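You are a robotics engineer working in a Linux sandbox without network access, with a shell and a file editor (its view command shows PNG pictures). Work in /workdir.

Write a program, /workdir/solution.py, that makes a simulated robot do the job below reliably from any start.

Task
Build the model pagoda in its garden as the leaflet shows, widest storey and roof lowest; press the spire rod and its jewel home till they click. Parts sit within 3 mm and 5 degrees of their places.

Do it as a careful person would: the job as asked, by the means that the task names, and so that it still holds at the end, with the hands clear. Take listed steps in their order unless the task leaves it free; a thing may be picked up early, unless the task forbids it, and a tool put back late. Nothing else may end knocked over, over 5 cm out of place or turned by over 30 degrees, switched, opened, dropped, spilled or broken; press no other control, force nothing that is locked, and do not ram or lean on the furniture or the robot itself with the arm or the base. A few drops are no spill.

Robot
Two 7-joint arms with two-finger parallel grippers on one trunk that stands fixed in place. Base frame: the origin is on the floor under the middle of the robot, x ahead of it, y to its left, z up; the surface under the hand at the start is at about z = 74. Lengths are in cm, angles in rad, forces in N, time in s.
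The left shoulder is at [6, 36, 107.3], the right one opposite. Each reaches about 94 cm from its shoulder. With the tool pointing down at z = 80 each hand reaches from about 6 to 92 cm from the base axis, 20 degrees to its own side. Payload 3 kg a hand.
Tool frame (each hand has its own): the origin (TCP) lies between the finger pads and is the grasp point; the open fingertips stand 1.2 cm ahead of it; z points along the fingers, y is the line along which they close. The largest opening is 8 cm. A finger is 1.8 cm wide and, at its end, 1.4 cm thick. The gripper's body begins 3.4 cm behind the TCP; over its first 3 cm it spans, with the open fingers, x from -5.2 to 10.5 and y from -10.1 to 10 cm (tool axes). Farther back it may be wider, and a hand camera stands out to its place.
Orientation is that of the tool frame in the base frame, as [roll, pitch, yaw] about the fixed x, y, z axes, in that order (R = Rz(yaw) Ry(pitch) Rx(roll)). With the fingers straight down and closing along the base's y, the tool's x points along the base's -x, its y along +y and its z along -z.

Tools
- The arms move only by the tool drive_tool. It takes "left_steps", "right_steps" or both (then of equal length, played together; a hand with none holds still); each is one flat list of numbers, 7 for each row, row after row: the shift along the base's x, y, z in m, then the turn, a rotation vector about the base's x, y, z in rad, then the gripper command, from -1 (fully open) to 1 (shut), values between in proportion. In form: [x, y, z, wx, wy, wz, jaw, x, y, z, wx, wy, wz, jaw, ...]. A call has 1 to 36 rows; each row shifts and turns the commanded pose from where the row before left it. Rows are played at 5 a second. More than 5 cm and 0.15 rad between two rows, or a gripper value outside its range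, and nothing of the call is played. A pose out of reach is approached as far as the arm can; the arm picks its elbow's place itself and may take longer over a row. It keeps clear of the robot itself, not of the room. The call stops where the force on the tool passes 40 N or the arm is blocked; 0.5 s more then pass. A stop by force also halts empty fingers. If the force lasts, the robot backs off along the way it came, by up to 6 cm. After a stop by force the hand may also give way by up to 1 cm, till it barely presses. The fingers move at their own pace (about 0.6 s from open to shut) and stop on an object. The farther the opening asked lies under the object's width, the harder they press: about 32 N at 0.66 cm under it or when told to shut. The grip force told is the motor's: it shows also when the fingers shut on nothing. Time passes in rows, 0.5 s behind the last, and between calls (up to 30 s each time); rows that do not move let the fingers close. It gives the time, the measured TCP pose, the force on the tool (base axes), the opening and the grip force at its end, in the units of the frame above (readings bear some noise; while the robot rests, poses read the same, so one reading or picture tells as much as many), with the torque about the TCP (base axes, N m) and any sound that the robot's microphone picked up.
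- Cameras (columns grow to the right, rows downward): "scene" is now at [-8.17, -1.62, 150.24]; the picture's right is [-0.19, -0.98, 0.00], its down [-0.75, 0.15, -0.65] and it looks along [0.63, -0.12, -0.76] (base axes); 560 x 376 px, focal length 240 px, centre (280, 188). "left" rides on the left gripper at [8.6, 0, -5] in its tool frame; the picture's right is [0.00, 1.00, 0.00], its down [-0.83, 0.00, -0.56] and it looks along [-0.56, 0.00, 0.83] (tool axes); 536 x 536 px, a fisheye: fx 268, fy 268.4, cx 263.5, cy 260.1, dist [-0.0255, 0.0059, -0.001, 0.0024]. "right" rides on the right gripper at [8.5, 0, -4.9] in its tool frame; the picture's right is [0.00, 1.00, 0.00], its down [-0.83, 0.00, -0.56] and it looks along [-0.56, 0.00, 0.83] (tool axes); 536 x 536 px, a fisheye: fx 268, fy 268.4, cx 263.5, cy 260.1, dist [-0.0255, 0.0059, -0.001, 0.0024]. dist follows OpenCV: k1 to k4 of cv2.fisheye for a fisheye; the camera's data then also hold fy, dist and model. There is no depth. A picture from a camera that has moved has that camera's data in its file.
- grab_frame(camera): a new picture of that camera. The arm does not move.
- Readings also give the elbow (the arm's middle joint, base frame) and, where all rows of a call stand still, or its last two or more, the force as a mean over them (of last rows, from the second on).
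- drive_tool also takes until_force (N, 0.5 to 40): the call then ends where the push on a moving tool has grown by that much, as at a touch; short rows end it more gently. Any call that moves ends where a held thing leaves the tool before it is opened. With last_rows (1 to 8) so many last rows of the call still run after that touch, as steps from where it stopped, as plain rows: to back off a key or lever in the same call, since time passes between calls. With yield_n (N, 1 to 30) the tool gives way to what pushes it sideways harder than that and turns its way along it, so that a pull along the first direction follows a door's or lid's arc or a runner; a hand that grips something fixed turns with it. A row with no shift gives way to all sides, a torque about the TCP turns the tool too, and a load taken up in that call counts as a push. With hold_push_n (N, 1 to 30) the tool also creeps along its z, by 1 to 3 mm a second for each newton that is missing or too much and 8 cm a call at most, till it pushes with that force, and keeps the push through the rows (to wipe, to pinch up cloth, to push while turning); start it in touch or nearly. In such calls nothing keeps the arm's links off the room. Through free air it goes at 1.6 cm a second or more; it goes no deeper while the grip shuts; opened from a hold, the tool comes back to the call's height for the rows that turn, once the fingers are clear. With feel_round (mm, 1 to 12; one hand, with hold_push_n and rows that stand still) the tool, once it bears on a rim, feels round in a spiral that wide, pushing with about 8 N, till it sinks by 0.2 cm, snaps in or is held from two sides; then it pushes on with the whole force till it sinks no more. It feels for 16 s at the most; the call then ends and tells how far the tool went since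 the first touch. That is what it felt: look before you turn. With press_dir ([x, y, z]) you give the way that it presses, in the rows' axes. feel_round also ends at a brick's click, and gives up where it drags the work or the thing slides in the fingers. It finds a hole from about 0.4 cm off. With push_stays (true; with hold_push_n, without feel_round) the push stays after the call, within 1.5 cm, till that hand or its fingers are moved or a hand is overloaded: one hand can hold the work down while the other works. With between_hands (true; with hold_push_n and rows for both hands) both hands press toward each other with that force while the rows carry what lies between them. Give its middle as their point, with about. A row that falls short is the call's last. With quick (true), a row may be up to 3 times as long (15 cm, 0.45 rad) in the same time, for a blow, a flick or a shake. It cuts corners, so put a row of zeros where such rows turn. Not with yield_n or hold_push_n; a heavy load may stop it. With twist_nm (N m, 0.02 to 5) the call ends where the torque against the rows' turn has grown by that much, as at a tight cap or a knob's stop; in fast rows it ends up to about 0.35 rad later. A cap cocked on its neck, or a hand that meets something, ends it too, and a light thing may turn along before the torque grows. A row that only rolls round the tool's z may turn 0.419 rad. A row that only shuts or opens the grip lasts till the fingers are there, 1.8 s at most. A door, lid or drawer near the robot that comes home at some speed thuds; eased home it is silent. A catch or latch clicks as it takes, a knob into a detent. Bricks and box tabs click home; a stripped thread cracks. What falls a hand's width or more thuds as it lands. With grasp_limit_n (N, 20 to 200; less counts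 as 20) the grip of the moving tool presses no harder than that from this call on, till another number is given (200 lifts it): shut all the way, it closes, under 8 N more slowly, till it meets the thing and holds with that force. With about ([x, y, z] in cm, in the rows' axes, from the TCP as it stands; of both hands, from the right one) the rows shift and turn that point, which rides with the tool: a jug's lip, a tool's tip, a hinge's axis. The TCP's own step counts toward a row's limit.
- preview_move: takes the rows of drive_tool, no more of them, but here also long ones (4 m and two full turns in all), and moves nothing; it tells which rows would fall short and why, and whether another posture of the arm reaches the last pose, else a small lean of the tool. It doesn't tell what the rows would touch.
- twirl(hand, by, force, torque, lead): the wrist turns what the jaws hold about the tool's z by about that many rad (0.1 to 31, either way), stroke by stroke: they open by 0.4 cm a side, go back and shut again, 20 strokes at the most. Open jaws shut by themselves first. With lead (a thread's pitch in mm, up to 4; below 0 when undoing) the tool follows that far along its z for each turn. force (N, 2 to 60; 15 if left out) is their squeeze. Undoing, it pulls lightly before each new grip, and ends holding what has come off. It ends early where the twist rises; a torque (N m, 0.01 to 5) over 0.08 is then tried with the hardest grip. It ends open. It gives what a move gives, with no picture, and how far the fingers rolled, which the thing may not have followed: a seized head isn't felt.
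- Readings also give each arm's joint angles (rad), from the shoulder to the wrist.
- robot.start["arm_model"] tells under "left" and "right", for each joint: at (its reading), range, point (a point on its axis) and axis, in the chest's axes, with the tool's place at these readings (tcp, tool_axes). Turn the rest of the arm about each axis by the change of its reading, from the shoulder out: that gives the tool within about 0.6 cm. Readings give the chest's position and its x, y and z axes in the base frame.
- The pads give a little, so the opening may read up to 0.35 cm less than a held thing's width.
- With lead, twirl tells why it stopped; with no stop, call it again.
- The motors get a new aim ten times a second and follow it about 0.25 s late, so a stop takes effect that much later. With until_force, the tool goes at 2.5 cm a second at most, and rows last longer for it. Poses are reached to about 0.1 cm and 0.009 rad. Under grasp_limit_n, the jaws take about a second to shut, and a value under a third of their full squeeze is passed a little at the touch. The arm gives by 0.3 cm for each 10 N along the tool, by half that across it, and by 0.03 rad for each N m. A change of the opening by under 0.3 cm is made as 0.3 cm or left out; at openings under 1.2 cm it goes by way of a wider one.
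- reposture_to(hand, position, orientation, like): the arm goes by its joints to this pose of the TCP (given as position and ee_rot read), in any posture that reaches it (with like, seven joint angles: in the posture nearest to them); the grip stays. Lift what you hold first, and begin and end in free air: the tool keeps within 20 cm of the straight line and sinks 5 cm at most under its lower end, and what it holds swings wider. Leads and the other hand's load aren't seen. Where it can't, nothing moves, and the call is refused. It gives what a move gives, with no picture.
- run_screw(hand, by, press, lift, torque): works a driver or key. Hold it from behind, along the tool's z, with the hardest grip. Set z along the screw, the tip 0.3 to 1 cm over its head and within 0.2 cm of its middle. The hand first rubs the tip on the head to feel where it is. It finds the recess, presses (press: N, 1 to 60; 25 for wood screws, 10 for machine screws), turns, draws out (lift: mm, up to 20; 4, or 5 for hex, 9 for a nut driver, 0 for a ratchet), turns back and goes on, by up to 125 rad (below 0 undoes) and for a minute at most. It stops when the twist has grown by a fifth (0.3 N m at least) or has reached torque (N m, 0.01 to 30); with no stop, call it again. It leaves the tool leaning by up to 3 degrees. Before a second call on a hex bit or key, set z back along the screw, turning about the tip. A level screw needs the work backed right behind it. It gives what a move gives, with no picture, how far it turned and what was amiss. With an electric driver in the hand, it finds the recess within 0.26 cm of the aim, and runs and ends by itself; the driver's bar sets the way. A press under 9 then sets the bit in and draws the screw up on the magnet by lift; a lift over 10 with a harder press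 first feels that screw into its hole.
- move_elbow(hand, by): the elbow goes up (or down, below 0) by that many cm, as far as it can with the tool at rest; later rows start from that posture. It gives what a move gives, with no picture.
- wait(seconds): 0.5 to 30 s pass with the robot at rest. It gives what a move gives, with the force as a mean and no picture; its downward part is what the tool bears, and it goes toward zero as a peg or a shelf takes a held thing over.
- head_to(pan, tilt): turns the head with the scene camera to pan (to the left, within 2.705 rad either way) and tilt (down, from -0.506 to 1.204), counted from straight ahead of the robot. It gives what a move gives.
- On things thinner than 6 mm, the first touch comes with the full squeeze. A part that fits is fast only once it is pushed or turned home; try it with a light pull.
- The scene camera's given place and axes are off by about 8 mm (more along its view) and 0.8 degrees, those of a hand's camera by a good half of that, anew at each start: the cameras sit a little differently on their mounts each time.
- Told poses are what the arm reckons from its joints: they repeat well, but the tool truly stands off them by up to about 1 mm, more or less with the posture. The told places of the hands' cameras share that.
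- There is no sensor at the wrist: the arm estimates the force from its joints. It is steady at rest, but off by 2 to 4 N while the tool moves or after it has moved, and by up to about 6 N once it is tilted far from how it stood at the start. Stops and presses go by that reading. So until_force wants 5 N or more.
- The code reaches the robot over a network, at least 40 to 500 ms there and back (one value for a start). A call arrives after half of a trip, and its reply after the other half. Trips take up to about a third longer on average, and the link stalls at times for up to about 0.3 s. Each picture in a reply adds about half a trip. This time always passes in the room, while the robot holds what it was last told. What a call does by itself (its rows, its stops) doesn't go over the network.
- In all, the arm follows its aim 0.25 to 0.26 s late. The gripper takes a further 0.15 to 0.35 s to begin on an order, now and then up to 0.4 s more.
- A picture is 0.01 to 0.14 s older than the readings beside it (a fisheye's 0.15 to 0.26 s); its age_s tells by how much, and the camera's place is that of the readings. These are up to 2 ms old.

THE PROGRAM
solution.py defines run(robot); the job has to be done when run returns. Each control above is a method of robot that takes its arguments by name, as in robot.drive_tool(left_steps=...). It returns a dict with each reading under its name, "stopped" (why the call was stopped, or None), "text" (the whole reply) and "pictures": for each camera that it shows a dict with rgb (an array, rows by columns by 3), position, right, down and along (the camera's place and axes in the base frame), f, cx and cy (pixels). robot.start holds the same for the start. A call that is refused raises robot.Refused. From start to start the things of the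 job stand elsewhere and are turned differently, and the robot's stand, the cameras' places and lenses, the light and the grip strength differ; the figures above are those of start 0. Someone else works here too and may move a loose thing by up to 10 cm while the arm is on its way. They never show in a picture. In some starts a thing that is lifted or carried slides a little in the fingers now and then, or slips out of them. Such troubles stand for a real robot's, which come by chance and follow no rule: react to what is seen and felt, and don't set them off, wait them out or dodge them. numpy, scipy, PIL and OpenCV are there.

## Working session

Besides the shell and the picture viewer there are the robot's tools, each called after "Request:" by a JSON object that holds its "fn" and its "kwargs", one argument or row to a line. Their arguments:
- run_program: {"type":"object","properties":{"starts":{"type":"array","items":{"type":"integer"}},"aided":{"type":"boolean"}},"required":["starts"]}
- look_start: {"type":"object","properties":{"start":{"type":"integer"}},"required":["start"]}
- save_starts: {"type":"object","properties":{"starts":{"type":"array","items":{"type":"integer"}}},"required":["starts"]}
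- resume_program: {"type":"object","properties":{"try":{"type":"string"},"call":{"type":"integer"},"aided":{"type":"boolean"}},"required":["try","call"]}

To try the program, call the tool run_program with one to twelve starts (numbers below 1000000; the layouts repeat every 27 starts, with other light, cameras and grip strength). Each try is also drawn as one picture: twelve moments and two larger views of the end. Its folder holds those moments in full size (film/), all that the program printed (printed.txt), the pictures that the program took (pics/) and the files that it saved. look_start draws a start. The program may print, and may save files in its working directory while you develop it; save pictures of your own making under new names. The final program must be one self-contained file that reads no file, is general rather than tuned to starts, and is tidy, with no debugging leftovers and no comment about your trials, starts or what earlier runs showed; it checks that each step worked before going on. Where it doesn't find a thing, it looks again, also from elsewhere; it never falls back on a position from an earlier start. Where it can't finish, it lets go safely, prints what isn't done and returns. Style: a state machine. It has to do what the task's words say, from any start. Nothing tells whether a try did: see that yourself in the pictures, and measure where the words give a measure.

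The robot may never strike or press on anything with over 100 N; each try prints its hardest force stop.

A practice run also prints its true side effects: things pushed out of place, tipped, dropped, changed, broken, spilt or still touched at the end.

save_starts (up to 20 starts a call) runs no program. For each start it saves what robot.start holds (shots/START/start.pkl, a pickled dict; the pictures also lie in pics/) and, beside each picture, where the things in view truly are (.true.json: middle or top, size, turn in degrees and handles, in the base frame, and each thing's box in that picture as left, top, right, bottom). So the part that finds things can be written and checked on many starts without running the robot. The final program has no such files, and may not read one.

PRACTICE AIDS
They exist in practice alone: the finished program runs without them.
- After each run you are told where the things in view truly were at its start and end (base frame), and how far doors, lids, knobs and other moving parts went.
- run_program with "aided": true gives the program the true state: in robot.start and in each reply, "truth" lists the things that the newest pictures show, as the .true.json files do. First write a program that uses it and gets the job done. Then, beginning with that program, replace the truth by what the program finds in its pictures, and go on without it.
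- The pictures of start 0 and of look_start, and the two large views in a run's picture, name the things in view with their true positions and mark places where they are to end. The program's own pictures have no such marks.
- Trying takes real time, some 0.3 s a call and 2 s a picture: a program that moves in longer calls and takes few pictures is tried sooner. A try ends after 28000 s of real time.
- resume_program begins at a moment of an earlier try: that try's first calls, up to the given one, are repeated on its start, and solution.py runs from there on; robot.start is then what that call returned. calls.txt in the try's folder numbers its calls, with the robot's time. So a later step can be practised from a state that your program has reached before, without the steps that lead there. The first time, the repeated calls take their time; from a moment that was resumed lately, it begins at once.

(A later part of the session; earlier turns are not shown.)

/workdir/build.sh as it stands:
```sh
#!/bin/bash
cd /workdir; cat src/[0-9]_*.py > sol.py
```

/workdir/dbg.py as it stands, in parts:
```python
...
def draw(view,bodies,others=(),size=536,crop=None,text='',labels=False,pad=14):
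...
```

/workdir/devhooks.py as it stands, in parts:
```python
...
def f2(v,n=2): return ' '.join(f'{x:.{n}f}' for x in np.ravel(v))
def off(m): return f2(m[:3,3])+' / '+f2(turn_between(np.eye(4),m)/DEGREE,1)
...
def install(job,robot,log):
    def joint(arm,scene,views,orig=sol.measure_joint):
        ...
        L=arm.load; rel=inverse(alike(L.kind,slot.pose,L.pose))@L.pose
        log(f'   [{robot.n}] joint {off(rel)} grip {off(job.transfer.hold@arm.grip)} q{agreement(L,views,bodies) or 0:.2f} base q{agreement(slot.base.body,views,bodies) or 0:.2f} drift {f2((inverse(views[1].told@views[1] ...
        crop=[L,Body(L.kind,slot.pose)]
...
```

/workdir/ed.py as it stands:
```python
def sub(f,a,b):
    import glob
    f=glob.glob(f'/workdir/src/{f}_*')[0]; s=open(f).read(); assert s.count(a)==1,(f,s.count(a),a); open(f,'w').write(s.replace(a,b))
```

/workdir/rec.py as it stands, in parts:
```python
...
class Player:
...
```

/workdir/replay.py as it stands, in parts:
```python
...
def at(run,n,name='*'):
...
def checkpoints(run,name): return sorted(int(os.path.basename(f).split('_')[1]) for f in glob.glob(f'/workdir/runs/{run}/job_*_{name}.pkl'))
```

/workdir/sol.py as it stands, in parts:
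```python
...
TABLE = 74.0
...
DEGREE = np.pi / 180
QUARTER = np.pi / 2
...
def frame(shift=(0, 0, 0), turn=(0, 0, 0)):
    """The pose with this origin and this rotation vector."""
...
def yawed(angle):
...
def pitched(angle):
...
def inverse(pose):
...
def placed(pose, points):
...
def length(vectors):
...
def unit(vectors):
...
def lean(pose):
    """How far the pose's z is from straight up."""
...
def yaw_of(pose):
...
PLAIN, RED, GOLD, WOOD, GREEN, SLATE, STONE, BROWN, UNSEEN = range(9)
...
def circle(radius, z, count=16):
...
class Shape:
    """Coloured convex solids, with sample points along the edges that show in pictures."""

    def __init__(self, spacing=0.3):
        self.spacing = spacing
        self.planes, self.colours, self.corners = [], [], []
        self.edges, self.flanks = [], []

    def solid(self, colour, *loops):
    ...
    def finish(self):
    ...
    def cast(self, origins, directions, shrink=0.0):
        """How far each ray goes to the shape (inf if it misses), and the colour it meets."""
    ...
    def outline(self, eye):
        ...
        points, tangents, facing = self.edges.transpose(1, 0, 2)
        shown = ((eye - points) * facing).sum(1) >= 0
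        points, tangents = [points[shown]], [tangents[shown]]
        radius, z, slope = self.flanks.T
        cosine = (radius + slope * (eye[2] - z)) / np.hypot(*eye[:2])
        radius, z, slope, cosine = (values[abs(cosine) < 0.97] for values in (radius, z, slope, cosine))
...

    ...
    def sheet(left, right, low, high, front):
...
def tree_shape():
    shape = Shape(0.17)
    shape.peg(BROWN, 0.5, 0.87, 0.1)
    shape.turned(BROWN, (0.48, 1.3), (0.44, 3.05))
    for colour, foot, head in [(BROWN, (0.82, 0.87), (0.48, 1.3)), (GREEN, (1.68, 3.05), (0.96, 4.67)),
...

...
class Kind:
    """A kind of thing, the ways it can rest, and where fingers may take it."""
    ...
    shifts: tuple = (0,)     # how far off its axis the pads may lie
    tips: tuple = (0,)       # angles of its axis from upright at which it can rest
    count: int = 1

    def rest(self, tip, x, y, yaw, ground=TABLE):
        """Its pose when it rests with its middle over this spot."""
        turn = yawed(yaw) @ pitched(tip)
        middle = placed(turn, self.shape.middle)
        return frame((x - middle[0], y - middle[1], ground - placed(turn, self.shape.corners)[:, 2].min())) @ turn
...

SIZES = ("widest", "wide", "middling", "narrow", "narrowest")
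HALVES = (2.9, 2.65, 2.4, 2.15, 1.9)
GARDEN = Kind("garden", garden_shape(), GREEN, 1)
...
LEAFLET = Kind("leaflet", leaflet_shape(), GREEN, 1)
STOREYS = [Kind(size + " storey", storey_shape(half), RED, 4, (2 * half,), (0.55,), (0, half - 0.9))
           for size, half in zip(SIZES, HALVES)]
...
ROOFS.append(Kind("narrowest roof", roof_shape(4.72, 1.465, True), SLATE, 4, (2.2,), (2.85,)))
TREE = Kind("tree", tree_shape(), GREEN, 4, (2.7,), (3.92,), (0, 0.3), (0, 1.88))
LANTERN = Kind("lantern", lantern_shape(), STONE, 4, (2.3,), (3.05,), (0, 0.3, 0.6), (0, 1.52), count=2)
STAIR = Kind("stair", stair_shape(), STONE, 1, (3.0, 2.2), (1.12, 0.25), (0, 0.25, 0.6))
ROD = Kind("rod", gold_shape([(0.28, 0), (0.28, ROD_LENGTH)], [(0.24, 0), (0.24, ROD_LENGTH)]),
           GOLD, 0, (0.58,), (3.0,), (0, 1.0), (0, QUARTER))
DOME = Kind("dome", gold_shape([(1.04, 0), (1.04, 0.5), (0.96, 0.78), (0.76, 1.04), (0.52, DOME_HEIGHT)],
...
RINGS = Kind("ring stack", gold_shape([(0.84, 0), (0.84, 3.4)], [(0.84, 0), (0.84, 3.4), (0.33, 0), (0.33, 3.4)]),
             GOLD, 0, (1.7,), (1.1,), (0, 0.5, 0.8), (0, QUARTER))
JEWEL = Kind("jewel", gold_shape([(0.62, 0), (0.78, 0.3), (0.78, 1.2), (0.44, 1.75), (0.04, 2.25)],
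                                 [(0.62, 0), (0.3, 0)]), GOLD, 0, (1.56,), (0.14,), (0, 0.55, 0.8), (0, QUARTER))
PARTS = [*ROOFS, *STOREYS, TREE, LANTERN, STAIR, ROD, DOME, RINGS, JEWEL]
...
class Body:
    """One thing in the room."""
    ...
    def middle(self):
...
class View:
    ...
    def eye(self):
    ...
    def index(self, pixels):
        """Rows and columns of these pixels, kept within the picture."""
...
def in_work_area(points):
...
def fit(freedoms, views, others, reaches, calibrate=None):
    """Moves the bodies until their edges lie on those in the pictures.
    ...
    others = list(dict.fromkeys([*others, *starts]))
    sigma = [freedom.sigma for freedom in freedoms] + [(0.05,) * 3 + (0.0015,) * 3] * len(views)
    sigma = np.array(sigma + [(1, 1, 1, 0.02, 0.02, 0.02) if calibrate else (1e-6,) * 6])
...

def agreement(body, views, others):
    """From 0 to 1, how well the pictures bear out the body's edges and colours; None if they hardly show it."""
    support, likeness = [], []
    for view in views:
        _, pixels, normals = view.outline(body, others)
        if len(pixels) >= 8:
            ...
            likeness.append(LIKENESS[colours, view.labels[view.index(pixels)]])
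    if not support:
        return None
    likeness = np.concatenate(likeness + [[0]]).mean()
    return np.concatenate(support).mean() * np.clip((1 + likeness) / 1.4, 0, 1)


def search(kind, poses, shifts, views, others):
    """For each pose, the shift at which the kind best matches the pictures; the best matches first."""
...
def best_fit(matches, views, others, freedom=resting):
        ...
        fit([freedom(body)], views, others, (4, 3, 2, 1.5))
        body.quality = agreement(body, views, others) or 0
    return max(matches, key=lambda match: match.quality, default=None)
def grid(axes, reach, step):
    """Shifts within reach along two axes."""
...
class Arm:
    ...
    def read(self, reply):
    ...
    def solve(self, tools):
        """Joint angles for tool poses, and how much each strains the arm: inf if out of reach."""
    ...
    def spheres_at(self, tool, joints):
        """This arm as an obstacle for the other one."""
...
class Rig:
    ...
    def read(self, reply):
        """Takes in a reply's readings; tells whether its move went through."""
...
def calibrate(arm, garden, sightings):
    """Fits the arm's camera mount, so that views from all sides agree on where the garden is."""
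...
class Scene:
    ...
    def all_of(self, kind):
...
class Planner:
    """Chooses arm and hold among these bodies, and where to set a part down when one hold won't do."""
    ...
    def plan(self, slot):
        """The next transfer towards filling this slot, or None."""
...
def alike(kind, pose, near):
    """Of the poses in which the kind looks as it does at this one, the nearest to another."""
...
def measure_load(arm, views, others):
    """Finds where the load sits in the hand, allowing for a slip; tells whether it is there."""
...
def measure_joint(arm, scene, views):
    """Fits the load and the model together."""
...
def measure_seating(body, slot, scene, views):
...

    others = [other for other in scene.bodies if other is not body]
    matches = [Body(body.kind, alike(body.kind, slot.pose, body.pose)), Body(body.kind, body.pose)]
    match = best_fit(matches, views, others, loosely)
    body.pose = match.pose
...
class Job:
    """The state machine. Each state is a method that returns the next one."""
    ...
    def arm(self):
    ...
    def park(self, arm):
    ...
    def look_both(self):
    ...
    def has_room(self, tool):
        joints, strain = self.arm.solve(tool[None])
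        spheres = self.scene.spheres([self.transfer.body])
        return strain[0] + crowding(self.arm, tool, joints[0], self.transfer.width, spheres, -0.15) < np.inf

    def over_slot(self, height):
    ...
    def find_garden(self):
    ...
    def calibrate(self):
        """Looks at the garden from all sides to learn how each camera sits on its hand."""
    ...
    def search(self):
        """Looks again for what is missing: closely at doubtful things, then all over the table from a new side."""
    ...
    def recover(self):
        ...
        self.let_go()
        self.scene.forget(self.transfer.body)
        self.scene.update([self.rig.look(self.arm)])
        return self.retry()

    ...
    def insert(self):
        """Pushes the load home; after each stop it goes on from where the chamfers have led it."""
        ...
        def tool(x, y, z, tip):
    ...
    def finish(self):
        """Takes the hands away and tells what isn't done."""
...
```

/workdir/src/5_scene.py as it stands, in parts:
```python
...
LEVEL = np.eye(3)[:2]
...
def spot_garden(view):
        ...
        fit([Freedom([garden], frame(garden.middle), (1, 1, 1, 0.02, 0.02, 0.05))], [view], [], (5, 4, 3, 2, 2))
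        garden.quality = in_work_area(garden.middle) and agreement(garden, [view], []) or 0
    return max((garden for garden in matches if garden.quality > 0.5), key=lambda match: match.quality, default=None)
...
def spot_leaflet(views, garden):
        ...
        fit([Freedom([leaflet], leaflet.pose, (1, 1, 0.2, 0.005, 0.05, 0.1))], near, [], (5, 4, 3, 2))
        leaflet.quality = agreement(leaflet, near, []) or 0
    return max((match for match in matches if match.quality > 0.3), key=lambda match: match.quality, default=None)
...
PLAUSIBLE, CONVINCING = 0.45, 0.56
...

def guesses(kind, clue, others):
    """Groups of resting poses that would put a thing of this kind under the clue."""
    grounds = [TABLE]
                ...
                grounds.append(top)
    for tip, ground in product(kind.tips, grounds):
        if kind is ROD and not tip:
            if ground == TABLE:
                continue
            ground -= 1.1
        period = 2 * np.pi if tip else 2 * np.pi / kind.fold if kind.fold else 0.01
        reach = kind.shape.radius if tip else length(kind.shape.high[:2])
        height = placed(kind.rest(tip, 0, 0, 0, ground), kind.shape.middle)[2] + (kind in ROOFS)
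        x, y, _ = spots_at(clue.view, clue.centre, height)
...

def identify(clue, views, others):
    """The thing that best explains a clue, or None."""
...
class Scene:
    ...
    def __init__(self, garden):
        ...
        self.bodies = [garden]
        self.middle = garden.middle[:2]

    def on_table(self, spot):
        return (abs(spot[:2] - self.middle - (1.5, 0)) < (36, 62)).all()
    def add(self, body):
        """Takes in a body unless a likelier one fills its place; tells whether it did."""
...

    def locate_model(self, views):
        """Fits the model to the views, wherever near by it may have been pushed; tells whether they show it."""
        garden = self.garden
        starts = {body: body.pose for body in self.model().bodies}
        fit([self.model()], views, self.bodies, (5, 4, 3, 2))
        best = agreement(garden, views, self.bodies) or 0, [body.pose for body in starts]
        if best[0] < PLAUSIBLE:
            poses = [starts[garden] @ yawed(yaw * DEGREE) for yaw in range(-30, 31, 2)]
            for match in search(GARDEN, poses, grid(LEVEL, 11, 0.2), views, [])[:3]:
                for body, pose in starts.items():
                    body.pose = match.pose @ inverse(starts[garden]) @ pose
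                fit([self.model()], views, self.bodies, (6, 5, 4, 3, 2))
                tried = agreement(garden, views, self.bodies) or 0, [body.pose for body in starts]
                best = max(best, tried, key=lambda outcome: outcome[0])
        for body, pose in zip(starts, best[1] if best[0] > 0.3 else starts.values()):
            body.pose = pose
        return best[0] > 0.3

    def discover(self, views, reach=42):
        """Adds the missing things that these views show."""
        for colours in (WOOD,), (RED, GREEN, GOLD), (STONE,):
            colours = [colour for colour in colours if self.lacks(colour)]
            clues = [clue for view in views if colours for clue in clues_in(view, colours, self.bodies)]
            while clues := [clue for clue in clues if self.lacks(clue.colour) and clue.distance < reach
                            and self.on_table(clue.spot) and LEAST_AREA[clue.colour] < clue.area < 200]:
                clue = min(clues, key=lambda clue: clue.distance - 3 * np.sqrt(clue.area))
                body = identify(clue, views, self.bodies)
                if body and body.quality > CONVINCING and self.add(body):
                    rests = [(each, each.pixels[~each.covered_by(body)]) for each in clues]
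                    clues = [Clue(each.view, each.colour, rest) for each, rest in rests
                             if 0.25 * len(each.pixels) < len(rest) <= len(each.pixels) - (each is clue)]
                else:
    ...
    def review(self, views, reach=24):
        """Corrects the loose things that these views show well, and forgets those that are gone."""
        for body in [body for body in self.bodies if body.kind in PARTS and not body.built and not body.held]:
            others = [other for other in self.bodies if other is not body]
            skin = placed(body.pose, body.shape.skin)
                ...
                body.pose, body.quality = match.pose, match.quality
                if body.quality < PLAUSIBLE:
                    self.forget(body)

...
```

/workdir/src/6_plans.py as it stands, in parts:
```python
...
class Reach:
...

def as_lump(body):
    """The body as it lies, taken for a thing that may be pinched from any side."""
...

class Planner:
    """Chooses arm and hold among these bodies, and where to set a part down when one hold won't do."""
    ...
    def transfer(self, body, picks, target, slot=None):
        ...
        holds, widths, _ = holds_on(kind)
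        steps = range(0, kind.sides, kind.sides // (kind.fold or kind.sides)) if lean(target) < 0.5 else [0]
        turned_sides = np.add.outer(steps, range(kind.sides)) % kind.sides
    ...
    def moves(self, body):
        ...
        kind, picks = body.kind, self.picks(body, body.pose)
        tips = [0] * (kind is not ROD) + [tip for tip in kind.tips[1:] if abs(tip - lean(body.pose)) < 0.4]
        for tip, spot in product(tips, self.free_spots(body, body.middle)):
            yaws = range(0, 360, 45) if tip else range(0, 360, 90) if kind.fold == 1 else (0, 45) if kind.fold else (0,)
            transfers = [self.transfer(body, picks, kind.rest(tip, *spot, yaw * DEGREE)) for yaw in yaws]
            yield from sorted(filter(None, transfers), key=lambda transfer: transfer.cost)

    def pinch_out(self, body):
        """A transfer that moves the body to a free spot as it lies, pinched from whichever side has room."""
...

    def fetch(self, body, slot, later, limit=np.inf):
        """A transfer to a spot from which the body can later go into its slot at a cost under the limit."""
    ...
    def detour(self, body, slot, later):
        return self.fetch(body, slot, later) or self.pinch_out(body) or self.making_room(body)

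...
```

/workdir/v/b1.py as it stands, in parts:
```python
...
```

View /workdir/v/a.png

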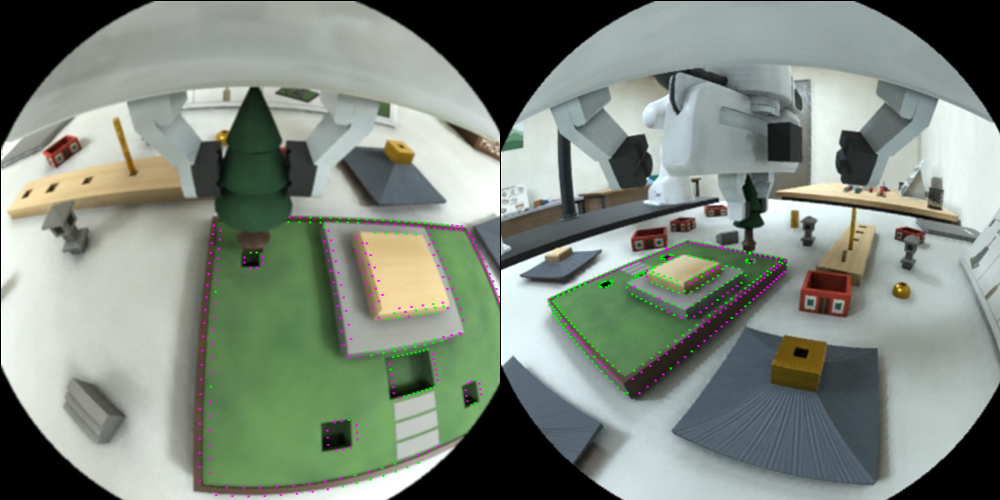

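```bash
cd /workdir; export PYTHONPATH=$PYTHONPATH:.; python3 - <<'E'
from ed import sub
# shapes
sub(2,'''    def __init__(self, spacing=0.3):
        self.spacing = spacing
''','''    def __init__(self, spacing=0.3):
        self.spacing = spacing
        self.matt_above = np.inf     # above this height only its contour shows
''')
sub(2,'''        shown = ((eye - points) * facing).sum(1) >= 0
''','''        shown = ((eye - points) * facing).sum(1) >= 0
        if (matt := points[:, 2] > self.matt_above).any():
            shown[matt] = np.isinf(self.cast(eye, points[matt] * (1.08, 1.08, 1) - eye)[0])
''')
sub(2,'''    shape = Shape(0.17)
''','''    shape = Shape(0.17)
    shape.matt_above = 4
''')
sub(2,'''    tips: tuple = (0,)       # angles of its axis from upright at which it can rest
    count: int = 1

    def rest(self, tip, x, y, yaw, ground=TABLE):
        """Its pose when it rests with its middle over this spot."""
        turn = yawed(yaw) @ pitched(tip)
''','''    tips: tuple = ()         # the turns about its x and y, from upright, in which it may lie
    tumbles: tuple = ()      # those in which it lies only after a fall
    count: int = 1

    def tip_of(self, pose):
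        """In which of its ways it rests at this pose."""
        return min((UPRIGHT, *self.tips, *self.tumbles), key=lambda tip: lean(pose @ inverse(frame(turn=(*tip, 0)))))

    def rest(self, tip, x, y, yaw, ground=TABLE):
        """Its pose when it rests with its middle over this spot."""
        turn = yawed(yaw) @ frame(turn=(*tip, 0))
''')
sub(2,'''SIZES = ("widest",''','''UPRIGHT, LYING, INVERTED = (0, 0), (0, QUARTER), (0, np.pi)
SIZES = ("widest",''')
sub(2,'''(2 * half,), (0.55,), (0, half - 0.9))''','''(2 * half,), (0.55,), (0, half - 0.9), (), (LYING,))''')
sub(2,'(0, 0.3), (0, 1.88))','(0, 0.3), ((0, 1.88),))')
sub(2,'(0, 1.52), count=2)','((0, 1.52),), count=2)')
sub(2,'''(1.12, 0.25), (0, 0.25, 0.6))''','''(1.12, 0.25), (0, 0.25, 0.6), (),
             (LYING, (0, -QUARTER), (0, -2.716), (QUARTER, 0), (-QUARTER, 0)))''')
sub(2,'(0, 1.0), (0, QUARTER))','(0, 1.0), (LYING,))')
sub(2,'(0, 0.5, 0.8), (0, QUARTER))','(0, 0.5, 0.8), (LYING,))')
sub(2,'(0, 0.55, 0.8), (0, QUARTER))','(0, 0.55, 0.8), (LYING,))')
# vision
sub(3,'[(0.05,) * 3 + (0.0015,) * 3] * len(views)','[(0.1,) * 3 + (0.0015,) * 3] * len(views)')
sub(3,'''def agreement(body, views, others):
    """From 0 to 1, how well the pictures bear out the body's edges and colours; None if they hardly show it."""
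    support, likeness = [], []
    for view in views:
''','''def evidence(bodies, views, others):
    """How well the pictures bear out the bodies' edges (0 to 1) and their colours (-1 to 1)."""
    support, likeness = [[0]], [[0]]
    for body, view in product(bodies, views):
''')
sub(3,'''    if not support:
        return None
    likeness = np.concatenate(likeness + [[0]]).mean()
    return np.concatenate(support).mean() * np.clip((1 + likeness) / 1.4, 0, 1)
''','''    return np.concatenate(support).mean(), np.concatenate(likeness).mean()


def agreement(body, views, others):
    support, likeness = evidence([body], views, others)
    return support * np.clip((1 + likeness) / 1.4, 0, 1)
''')
sub(3,'agreement(body, views, others) or 0','agreement(body, views, others)')
sub(7,'agreement(body, views, others) or 0','agreement(body, views, others)')
sub(5,'in_work_area(garden.middle) and agreement(garden, [view], []) or 0','in_work_area(garden.middle) * agreement(garden, [view], [])')
sub(5,'agreement(leaflet, near, []) or 0','agreement(leaflet, near, [])')
s=open('src/5_scene.py').read(); a=s.index('    def locate_model'); b=s.index('    def discover')
s=s[:a]+'''    def locate_model(self, views):
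        """Fits the model to the views, wherever near by it may have been pushed; tells whether they show it."""
        starts = {body: body.pose for body in self.model().bodies}
        garden = self.garden.pose

        def support(move, reaches=(6, 5, 4, 3, 2)):
            for body, pose in starts.items():
                body.pose = move @ pose
            fit([self.model()], views, self.bodies, reaches)
            return evidence(starts, views, self.bodies)[0]

        def nudges():
            return map(frame, circle(0.35, 0, 6))

        def pushes():
            poses = [garden @ yawed(yaw * DEGREE) for yaw in range(-30, 31, 2)]
            return [match.pose @ inverse(garden) for match in search(GARDEN, poses, grid(LEVEL, 11, 0.2), views, [])[:3]]

        best = support(np.eye(4)), np.eye(4)
        for enough, moves in (0.66, nudges), (0.42, pushes):
            if best[0] < enough:
                best = max([best] + [(support(move) - 0.02, move) for move in moves()], key=lambda pair: pair[0])
        if best[0] < 0.3:
            support(np.eye(4), ())
            return False
        support(best[1])
        for view in views:
            view.told = view.pose @ inverse(view.arm.mount)
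        return True

'''+s[b:]
open('src/5_scene.py','w').write(s)
sub(5,'def guesses(kind, clue, others):','def guesses(kind, clue, others, fallen):')
sub(5,'''    for tip, ground in product(kind.tips, grounds):
        if kind is ROD and not tip:
''','''    for tip, ground in product((UPRIGHT, *kind.tips, *kind.tumbles * fallen), grounds):
        if kind is ROD and tip is UPRIGHT:
''')
sub(5,'''        period = 2 * np.pi if tip else 2 * np.pi / kind.fold if kind.fold else 0.01
        reach = kind.shape.radius if tip else length(kind.shape.high[:2])
''','''        period, reach = 2 * np.pi, kind.shape.radius
        if tip is UPRIGHT:
            period, reach = period / kind.fold if kind.fold else 0.01, length(kind.shape.high[:2])
''')
sub(5,'def identify(clue, views, others):','def identify(clue, views, others, fallen):')
sub(5,'guesses(kind, clue, others):\n            shifts','guesses(kind, clue, others, kind in fallen):\n            shifts')
sub(5,'identify(clue, views, self.bodies)','identify(clue, views, self.bodies, self.fallen)')
sub(5,'''        self.middle = garden.middle[:2]
''','''        self.middle = garden.middle[:2]
        self.fallen = set()      # kinds that may have tumbled
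''')
sub(5,'''        for body in [body for body in self.bodies if body.kind in PARTS and not body.built and not body.held]:
''','''        for body in [body for body in self.bodies if not (body.kind is LEAFLET or body.built or body.held)]:
''')
sub(5,'''                if body.quality < PLAUSIBLE:
''','''                if body.quality < PLAUSIBLE and evidence([body], near, others)[1] < 0.75:
''')
# plans
sub(6,'''        tips = [0] * (kind is not ROD) + [tip for tip in kind.tips[1:] if abs(tip - lean(body.pose)) < 0.4]
        for tip, spot in product(tips, self.free_spots(body, body.middle)):
            yaws = range(0, 360, 45) if tip else range(0, 360, 90) if kind.fold == 1 else (0, 45) if kind.fold else (0,)
''','''        tips = [UPRIGHT] * (kind is not ROD) + [tip for tip in kind.tips if tip is kind.tip_of(body.pose)]
        for tip, spot in product(tips, self.free_spots(body, body.middle)):
            yaws = {0: (0,), 1: range(0, 360, 90), 4: (0, 45)}[kind.fold] if tip is UPRIGHT else range(0, 360, 45)
''')
s=open('src/6_plans.py').read(); a=s.index('def as_lump'); b=s.index('class Planner')
s=s[:a]+'''def as_lump(body, pose, floor):
    """The body taken for a thing with this pose that may be pinched from any side, down to this height."""
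    shape = Shape()
    shape.solid(UNSEEN, placed(inverse(pose) @ body.pose, body.shape.corners))
    widths = 2 * abs(shape.corners[0] @ placed(yawed(QUARTER), circle(1, 0, 24)).T).max(0)
    return Kind("lump", shape.finish(), UNSEEN, 0, tuple(widths), (floor,), (0, 0.5))


'''+s[b:]
a=s.index('    def pinch_out'); b=s.index('    def fetch')
s=s[:a]+'''    def pinch(self, body, pose, floor, targets):
        """The first transfer to one of the targets that takes the body as a lump, not by its usual holds."""
        picks, offset = self.picks(body, pose, as_lump(body, pose, floor)), inverse(body.pose) @ pose
        for transfer in filter(None, (self.transfer(body, picks, target @ offset) for target in targets)):
            return replace(transfer, hold=offset @ transfer.hold, target=transfer.target @ inverse(offset))
        return None

    def pinch_out(self, body):
        """A transfer that moves the body to a free spot as it lies, pinched from whichever side has room."""
        foot = np.r_[body.middle[:2], placed(body.pose, body.shape.corners)[:, 2].min()]
        targets = [frame((*spot, TABLE) - foot) @ body.pose for spot in self.free_spots(body, body.middle)]
        return self.pinch(body, frame(foot), 0.15, targets)

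    def righting(self, body):
        """A transfer that rolls a tumbled body over, so that it comes to rest one face nearer to upright."""
        kind = body.kind
        if kind.tip_of(body.pose) not in kind.tumbles:
            return None
        tip = np.array(kind.tip_of(body.pose))
        goal = max((rest for rest in np.array([UPRIGHT, *kind.tumbles]) if 0 <= rest @ tip < tip @ tip - 0.1
                    and abs(np.cross([*rest, 0], [*tip, 0])[2]) < 0.1), key=length)
        axis = body.pose[:3, :2] @ unit(tip)
        halfway = frame(body.middle, axis * length(tip - goal) / 2) @ yawed(np.arctan2(-axis[0], axis[1]))
        spots = [body.middle[:2], *self.free_spots(body, body.middle)]
        yaws = np.arctan2(axis[1], axis[0]) - np.arctan2(tip[1], tip[0]) + np.arange(8) * QUARTER / 2
        targets = [kind.rest(goal + short * unit(tip), *spot, yaw) for short in (0, 0.15, 0.3) for spot in spots for yaw in yaws]
        return self.pinch(body, halfway, -0.25, targets)

'''+s[b:]
open('src/6_plans.py','w').write(s)
sub(6,'return self.fetch(body, slot, later) or self.pinch_out(body) or self.making_room(body)','return self.fetch(body, slot, later) or self.righting(body) or self.pinch_out(body) or self.making_room(body)')
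sub(6,'if lean(target) < 0.5 else [0]','if lean(target) < 0.2 else [0]')
# states
sub(8,'''        joints, strain = self.arm.solve(tool[None])
        spheres = self.scene.spheres([self.transfer.body])
        return strain[0] + crowding(self.arm, tool, joints[0], self.transfer.width, spheres, -0.15) < np.inf
''','''        spheres = self.scene.spheres([self.transfer.body])
        return crowding(self.arm, tool, self.arm.joints, self.transfer.width, spheres, -0.15) < np.inf
''')
sub(8,'''        self.scene.forget(self.transfer.body)
        self.scene.update(''','''        self.scene.forget(self.transfer.body)
        self.scene.fallen.add(self.transfer.body.kind)
        self.scene.update(''')
E
sed -i 's/ or 0:.2f}/:.2f}/g' devhooks.py; ./build.sh; cat > v/e5.py <<'E'
from replay import *
for run in sys.argv[1:]:
  out=[]
  for n in checkpoints(run,'align'):
    job,p=at(run,n,'align'); arm,slot,sc=job.arm,job.slot,job.scene
    if job.looks or job.pecks: continue
    views=job.look_both(); built=sc.model().bodies; st=[b.pose for b in built]; g0=sc.garden.pose
    fit([sc.model()],views,sc.bodies,(6,5,4,3,2)); s0=evidence(built,views,sc.bodies)[0]; g1=sc.garden.pose
    for b,q in zip(built,st): b.pose=q
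    t=time.time(); sc.locate_model(views); s1=evidence(built,views,sc.bodies)[0]; d=length((sc.garden.pose-g1)[:3,3])
    out.append(f'{s0:.2f}'[1:]+(f'>{s1:.2f}({d:.2f})@{n}' if d>0.03 else ''))
  print(run,' '.join(out),f'{time.time()-t:.1f}s')
E
python3 v/e5.py 022_start37 022_start27 022_start30 & python3 v/e5.py 022_start31 022_start35 022_start36; wait
```

```text
022_start37 .59>0.63(0.44)@94 1.1s
022_start27 .76 .67 .69 .67 .69 .64 .64 .67 .72 .62 .72 .68 .63 .67 .67 .70 .70 .70 1.1s
022_start30 .67 .69 .70 .73 .73 .68 .70 .68 .74 .73 .66 .73 .74 .68 .73 .73 .74 .75 .73 .76 1.1s
022_start31 .71 .69 .69 .69 .71 .64 .67 .68 .70 .70 .66 .69 .73 .70 .73 .74 .71 .71 1.0s
022_start35 .62 .67 .72 .72 .60 .63 .69 .67 .69 .69 .70 .65 .71 .70 .71 .76 .73 .72 1.1s
022_start36 .71 .73 .67 .67 .68 .67 .62 .66 .65 .70 .62 .66 .64 .69 .70 .71 .69 .70 1.0s
```

```bash
cd /workdir; export PYTHONPATH=$PYTHONPATH:.; cat > v/e6.py <<'E'
from dbg import *
import rec
from devhooks import off,f2
for run in sys.argv[1:] if 'sys' in dir() else __import__('sys').argv[1:]:
    p=rec.Player(run); job=Job(p); job.find_garden(); print(run,'first',f2(job.scene.garden.pose[:3,3]))
    def cal(arm,garden,sightings,orig=sol.calibrate):
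        orig(arm,garden,sightings)
        print(' ',arm.side,len(sightings),'garden',off(garden.pose),'mount',off(arm.mount))
        print('     ',' | '.join(f'{agreement(garden,[v],[]):.2f} '+f2((inverse(v.told@arm.mount)@v.pose)[:3,3]) for v,_ in sightings))
    keep=sol.calibrate; sol.calibrate=cal
    try: job.calibrate()
    except rec.End as e: print(e)
    sol.calibrate=keep
E
python3 v/e6.py 022_start37 022_start27 022_start30 022_start33 022_start35 022_start36
```

```text
022_start37 first 59.01 -14.73 74.25
  left 5 garden 59.92 -14.97 74.00 / -0.0 -0.0 -0.4 mount 0.16 0.80 0.08 / -0.8 -0.6 0.7
      0.72 -0.02 0.02 0.02 | 0.78 0.03 0.02 -0.01 | 0.70 -0.02 0.00 0.01 | 0.78 0.02 -0.02 -0.00 | 0.70 0.00 -0.02 -0.02
  right 5 garden 59.83 -15.13 74.00 / -0.0 -0.1 -0.0 mount -0.44 0.12 0.54 / -0.7 -0.2 0.3
      0.79 0.03 -0.01 -0.01 | 0.85 -0.01 0.02 0.03 | 0.76 -0.01 -0.01 -0.02 | 0.81 -0.01 -0.00 -0.00 | 0.81 0.01 0.01 0.01
022_start27 first 59.91 -14.96 74.15
  left 5 garden 59.89 -15.03 74.00 / -0.0 -0.1 0.1 mount -0.33 0.12 -0.24 / -0.1 0.4 -0.1
      0.78 -0.00 -0.01 0.03 | 0.84 0.01 0.02 0.01 | 0.76 -0.01 -0.05 -0.00 | 0.82 0.02 0.02 -0.03 | 0.79 -0.02 0.02 -0.01
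  right 5 garden 60.04 -15.07 74.00 / -0.0 -0.1 -0.1 mount -0.03 -0.06 0.14 / -0.0 -0.2 0.1
      0.72 0.02 -0.02 0.03 | 0.81 -0.02 -0.00 0.02 | 0.70 0.00 0.03 -0.03 | 0.75 -0.01 -0.01 -0.02 | 0.76 0.01 -0.00 0.01
022_start30 first 59.26 -24.97 75.36
  left 4 garden 59.85 -25.03 74.00 / 0.0 -0.0 -0.2 mount 0.17 0.20 0.54 / 0.2 -0.2 0.1
      0.74 -0.02 0.00 0.01 | 0.86 0.02 0.01 0.02 | 0.77 -0.01 -0.01 -0.01 | 0.85 0.01 -0.00 -0.02
  right 5 garden 59.98 -24.93 74.00 / 0.0 -0.1 -0.1 mount -0.24 -0.13 1.51 / 0.1 0.4 0.0
      0.78 0.02 -0.00 0.03 | 0.88 -0.03 0.01 -0.00 | 0.78 0.00 -0.00 -0.00 | 0.83 -0.01 -0.01 -0.03 | 0.88 0.02 -0.00 0.00
022_start33 first 59.92 -24.68 73.47
  left 3 garden 59.84 -25.20 74.00 / 0.0 -0.0 -0.3 mount 0.26 -0.12 -0.75 / 0.6 0.1 0.3
      0.72 -0.02 -0.00 0.03 | 0.78 0.01 -0.01 0.01 | 0.70 0.01 0.02 -0.04
  right 5 garden 59.88 -24.87 74.00 / 0.1 -0.0 -0.1 mount 0.07 0.25 -0.53 / 0.1 -0.4 0.1
      0.82 0.03 -0.01 0.00 | 0.86 -0.02 0.05 -0.03 | 0.77 0.02 -0.07 0.04 | 0.83 -0.01 0.01 0.00 | 0.85 -0.01 0.02 -0.01
022_start35 first 60.34 -5.31 73.93
  left 5 garden 59.88 -4.99 74.00 / -0.0 -0.0 -0.2 mount -0.02 0.04 0.05 / -0.1 -0.1 0.7
      0.75 -0.01 -0.02 0.01 | 0.84 0.02 0.01 -0.01 | 0.72 -0.00 -0.00 -0.01 | 0.79 -0.00 -0.02 0.01 | 0.79 -0.01 0.03 0.00
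  right 5 garden 59.97 -5.11 74.00 / -0.0 -0.1 -0.2 mount 0.31 -0.43 -0.38 / -0.2 -0.3 0.2
      0.77 0.02 0.01 0.01 | 0.85 -0.03 0.03 0.01 | 0.78 0.01 -0.01 -0.01 | 0.79 -0.02 -0.02 -0.02 | 0.84 0.03 0.00 0.00
022_start36 first 59.60 -25.44 74.07
  left 3 garden 59.85 -25.02 74.00 / 0.0 -0.0 -0.1 mount 0.10 0.05 -1.12 / 0.2 0.4 -0.2
      0.76 -0.02 0.00 0.02 | 0.82 0.02 -0.00 -0.01 | 0.76 0.00 0.00 -0.02
  right 5 garden 59.99 -25.06 74.00 / -0.0 -0.1 -0.2 mount 0.64 -0.11 0.29 / -0.5 -0.5 0.3
      0.74 0.03 0.01 0.03 | 0.81 -0.03 -0.00 0.00 | 0.73 -0.00 -0.02 -0.04 | 0.74 -0.01 0.00 0.00 | 0.76 0.01 0.01 -0.01
```

```bash
cd /workdir; export PYTHONPATH=$PYTHONPATH:.; cat > v/e4.py <<'E'
from replay import *
job,p=at('022_start37',94,'align'); sc=job.scene; arm=job.arm; G=sc.garden
views=job.look_both(); g0=G.pose.copy()
for d in [(0,0,0),*circle(.35,0,6)]:
    G.pose=frame(d)@g0; fit([sc.model()],views,sc.bodies,(6,5,4,3,2)); print(f2(d),off(G.pose),[round(float(evidence([G],[v],sc.bodies)[0]),2) for v in views],off((inverse(views[1].told@views[1].arm.mount)@views[1].pose)))
G.pose=g0; sc.locate_model(views); measure_load(arm,views,sc.bodies); measure_joint(arm,sc,views); print(off(G.pose),[round(float(evidence([G],[v],sc.bodies)[0]),2) for v in views],arm.load.quality,off(job.transfer.hold@arm.grip))
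sheet([draw(v,[G,arm.load],sc.bodies,600,[G,arm.load],pad=0) for v in views],'v/a.png',2)
E
python3 v/e4.py
```

```text
0.00 0.00 0.00 59.84 -15.32 74.00 / -0.1 -0.0 -0.3 [0.53, 0.63] 0.14 -0.07 -0.12 / -0.0 -0.0 0.0
0.35 0.00 0.00 60.08 -15.27 73.73 / -0.1 -0.1 -0.3 [0.38, 0.63] -0.07 -0.31 -0.10 / 0.1 -0.1 0.0
0.18 0.30 0.00 59.84 -14.88 74.00 / 0.0 0.0 -0.4 [0.82, 0.47] -0.09 0.05 -0.39 / -0.0 -0.1 -0.0
-0.17 0.30 0.00 59.84 -14.88 74.00 / 0.0 0.0 -0.4 [0.82, 0.47] -0.09 0.05 -0.40 / -0.0 -0.1 -0.0
-0.35 0.00 0.00 59.62 -15.28 73.74 / -0.0 -0.1 -0.4 [0.31, 0.63] 0.30 -0.23 0.08 / 0.0 -0.0 0.0
-0.18 -0.30 0.00 59.84 -15.32 74.01 / 0.1 -0.1 -0.4 [0.53, 0.48] 0.04 -0.01 0.19 / 0.0 0.0 0.1
0.18 -0.30 0.00 59.84 -15.32 74.01 / 0.1 -0.1 -0.4 [0.54, 0.48] 0.05 -0.01 0.20 / 0.0 0.0 0.1
59.85 -14.88 74.00 / 0.0 -0.0 -0.4 [0.81, 0.48] 0.7278250850539488 -0.06 0.09 0.06 / 0.2 0.6 -3.4
```

View /workdir/v/a.png

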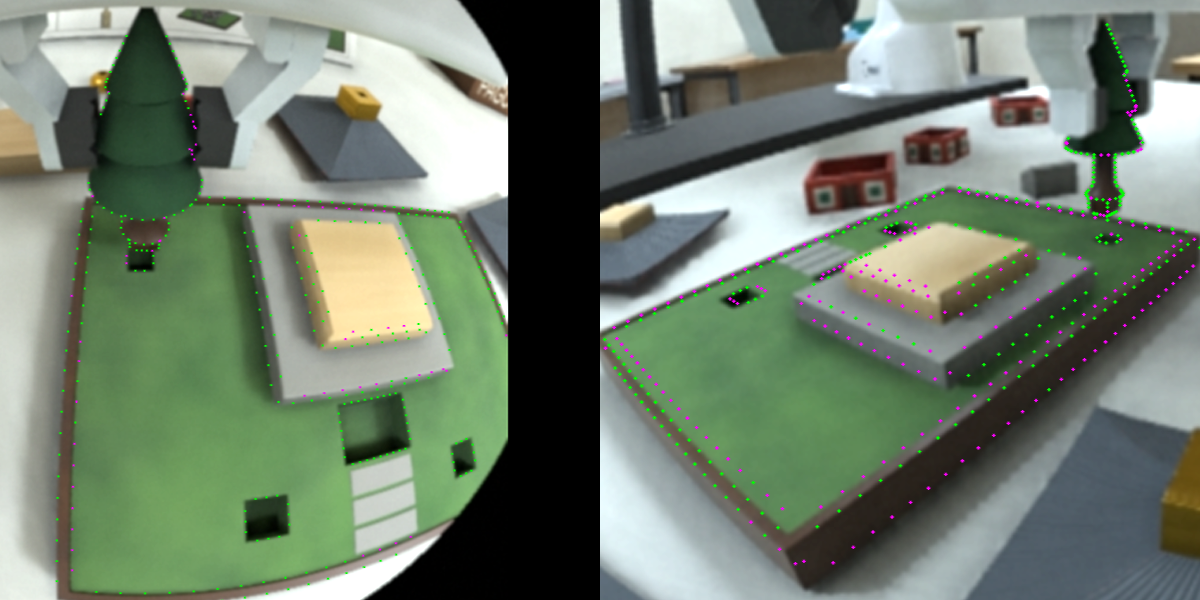

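```bash
cd /workdir; export PYTHONPATH=$PYTHONPATH:.; python3 - <<'E'
from ed import sub
s=open('src/5_scene.py').read(); a=s.index('    def locate_model'); b=s.index('    def discover')
s=s[:a]+'''    def move_model(self, move):
        for body in self.bodies:
            if body.built:
                body.pose = move @ body.pose

    def model_fit(self, guesses, views):
        """Tries fits from these guesses of how the model has moved; gives the best one's support and move."""
        built, start, outcomes = self.model().bodies, self.garden.pose, []
        for guess in guesses:
            self.move_model(guess)
            fit([self.model()], views, self.bodies, (6, 5, 4, 3, 2))
            move = self.garden.pose @ inverse(start)
            outcomes.append((evidence(built, views, self.bodies)[0] - 0.02 * bool(outcomes), move))
            self.move_model(inverse(move))
        return max(outcomes, key=lambda outcome: outcome[0])

    def register(self, views):
        """Finds the model in each view, and shifts the views till they agree on it; tells whether any shows it."""
        guesses = [np.eye(4), *map(frame, circle(0.35, 0, 6))]
        fits = [(view, *self.model_fit(guesses, [view])) for view in views]
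        moves = [(view, move) for view, support, move in fits if support > PLAUSIBLE]
        for view, move in moves:
            view.told = moves[0][1] @ inverse(move) @ view.told
            view.pose = view.told @ view.arm.mount
        if moves:
            self.move_model(moves[0][1])
        return bool(moves)

    def locate_model(self, views):
        """Fits the model to the views, wherever near by it may have been pushed; tells whether they show it."""
        if self.register(views):
            return True
        poses = [self.garden.pose @ yawed(yaw * DEGREE) for yaw in range(-30, 31, 2)]
        matches = search(GARDEN, poses, grid(LEVEL, 11, 0.2), views, [])[:3]
        support, move = self.model_fit([match.pose @ inverse(self.garden.pose) for match in matches], views)
        if support > 0.35:
            self.move_model(move)
        return self.register(views)

'''+s[b:]
open('src/5_scene.py','w').write(s)
sub(7,'''    others = [other for other in scene.bodies if other is not body]
    matches = [Body(body.kind, alike(''','''    others = [other for other in scene.bodies if other is not body]
    scene.register(views)
    matches = [Body(body.kind, alike(''')
E
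./build.sh; python3 v/e4.py | tail -1; cat > v/e5.py <<'E'
from replay import *
for run in sys.argv[1:]:
  out=[]
  for n in checkpoints(run,'align'):
    job,p=at(run,n,'align'); arm,slot,sc=job.arm,job.slot,job.scene
    if job.looks or job.pecks: continue
    views=job.look_both(); built=sc.model().bodies; told=views[1].told; c=slot.pose[:3,3]
    t=time.time(); sc.locate_model(views); t=time.time()-t; s=[evidence(built,[v],sc.bodies)[0] for v in views]; d=placed(views[1].told@inverse(told),c)-c
    measure_load(arm,views,sc.bodies); measure_joint(arm,sc,views); d2=placed(views[1].pose@inverse(views[1].told@views[1].arm.mount),c)-c
    out.append(f'{s[0]*100:.0f}/{s[1]*100:.0f}:{length(d)*100:.0f},{length(d2)*100:.0f}')
  print(run,' '.join(out),f'{t:.1f}s')
E
python3 v/e5.py 022_start37 022_start27 022_start30 & python3 v/e5.py 022_start31 022_start35 022_start36; wait
```

```text
59.85 -14.88 74.01 / 0.1 -0.0 -0.4 [0.82, 0.65] 0.7246029862438933 -0.04 0.09 0.07 / 0.2 0.0 -3.6
022_start37 82/64:22,3 0.5s
022_start27 86/66:15,1 73/61:20,2 75/65:21,1 66/69:15,1 69/70:14,1 72/62:11,2 65/64:11,1 73/64:23,1 72/72:12,2 68/59:13,3 73/71:14,2 70/68:23,5 67/63:19,3 61/69:22,4 58/71:14,4 76/66:13,1 74/65:12,1 73/70:18,4 3.3s
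022_start30 77/59:11,4 72/65:14,1 69/71:18,2 76/70:18,1 75/72:15,1 78/65:19,1 71/69:10,3 75/65:32,1 74/73:24,2 75/73:27,1 74/63:17,3 80/70:18,3 82/72:17,2 74/67:31,4 70/74:21,4 74/73:28,5 75/74:22,2 77/74:21,4 73/74:26,3 66/77:29,5 3.5s
022_start31 85/58:15,3 70/67:21,1 75/65:21,1 74/64:38,1 73/70:17,0 70/61:20,1 64/70:20,2 75/65:27,2 67/71:23,2 72/69:30,2 64/69:31,4 72/69:28,3 74/73:22,3 69/70:23,5 74/72:21,3 74/74:26,4 68/72:38,6 56/73:36,6 2.9s
022_start35 52/72:19,3 69/66:13,1 75/70:16,1 77/68:15,3 71/50:21,1 75/59:7,1 65/72:14,2 73/65:8,3 71/68:10,3 68/69:6,2 66/72:23,2 74/61:8,2 64/74:8,3 76/66:19,2 72/71:7,2 74/77:5,3 56/74:18,7 54/75:13,3 3.4s
022_start36 79/62:23,3 77/71:18,3 73/62:29,3 71/62:23,0 72/65:20,2 71/65:15,1 60/63:17,2 58/68:15,1 62/66:6,2 72/70:13,3 58/63:13,6 66/66:15,3 57/66:12,4 73/68:12,5 73/68:21,5 66/74:12,2 69/69:22,2 59/72:13,8 3.1s
```

```bash
cd /workdir; export PYTHONPATH=$PYTHONPATH:.; cat > v/e7.py <<'E'
from replay import *
sys.path.insert(0,'v'); from show import view_at
from b2 import describe
ims=[]
cps=[n for n in checkpoints('022_start35','align') if not at('022_start35',n,'align')[0].looks]
for n,k in (cps[0],0),(cps[4],1):
    job,p=at('022_start35',n,'align'); arm,sc=job.arm,job.scene; views=job.look_both(); sc.locate_model(views); measure_load(arm,views,sc.bodies); measure_joint(arm,sc,views)
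    ims.append(draw(views[k],[sc.garden,arm.load],sc.bodies,380,[sc.garden,arm.load],pad=0))
for run,n,kind in ('022_start33',85,TREE),('022_start37',210,TREE),('022_start32',126,STAIR):
    job,v=view_at(run,n); sc=job.scene; sc.fallen={kind}
    for b in sc.bodies: b.held=False
    if n==126: sc.forget(job.transfer.body)
    t=time.time(); sc.update([v]); found=sc.all_of(kind); print(run,[(f2(b.middle,1),round(lean(b.pose),2),round(b.quality,2)) for b in found],f'{time.time()-t:.1f}s')
    if found:
        ims.append(draw(v,found,sc.bodies,380,found,pad=22)); job.transfer.arm.load=None
        for a in job.rig.arms: a.parked=a.spheres_at(a.park,a.solve(a.park[None])[0][0])
        for k in range(4):
            t=time.time(); tr=Planner(job.rig.arms,sc.bodies).plan(job.slots[kind is STAIR]); print('   ',tr and describe(tr),tr and round(lean(tr.target),2),f'{time.time()-t:.0f}s')
            if not tr or tr.slot: break
            b=tr.body; b.pose=tr.target; tip=kind.tip_of(b.pose); q=b.pose@inverse(frame(turn=(*tip,0))); b.pose=kind.rest(tip,*b.middle[:2],yaw_of(q))
sheet(ims,'v/a.png',4)
E
python3 v/e7.py
```

```text
022_start33 [('87.1 7.2 78.1', np.float64(0.0), np.float64(0.52))] 0.1s
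    tree l c1.3 w2.7 t22/22 [87.  7.] 0.0 1s
022_start37 [] 0.6s
022_start32 [('53.0 11.0 74.7', np.float64(2.72), np.float64(0.65))] 1.1s
    VIA stair r c5.5 w3.0 t18/48 [53. 11.]>[52. 12.] 1.57 1s
    VIA stair l c6.5 w3.0 t45/28 [53. 11.]>[53. 11.] 0.3 12s
    stair l c1.0 w3.0 t0/0 [53. 11.] 0.0 1s
```

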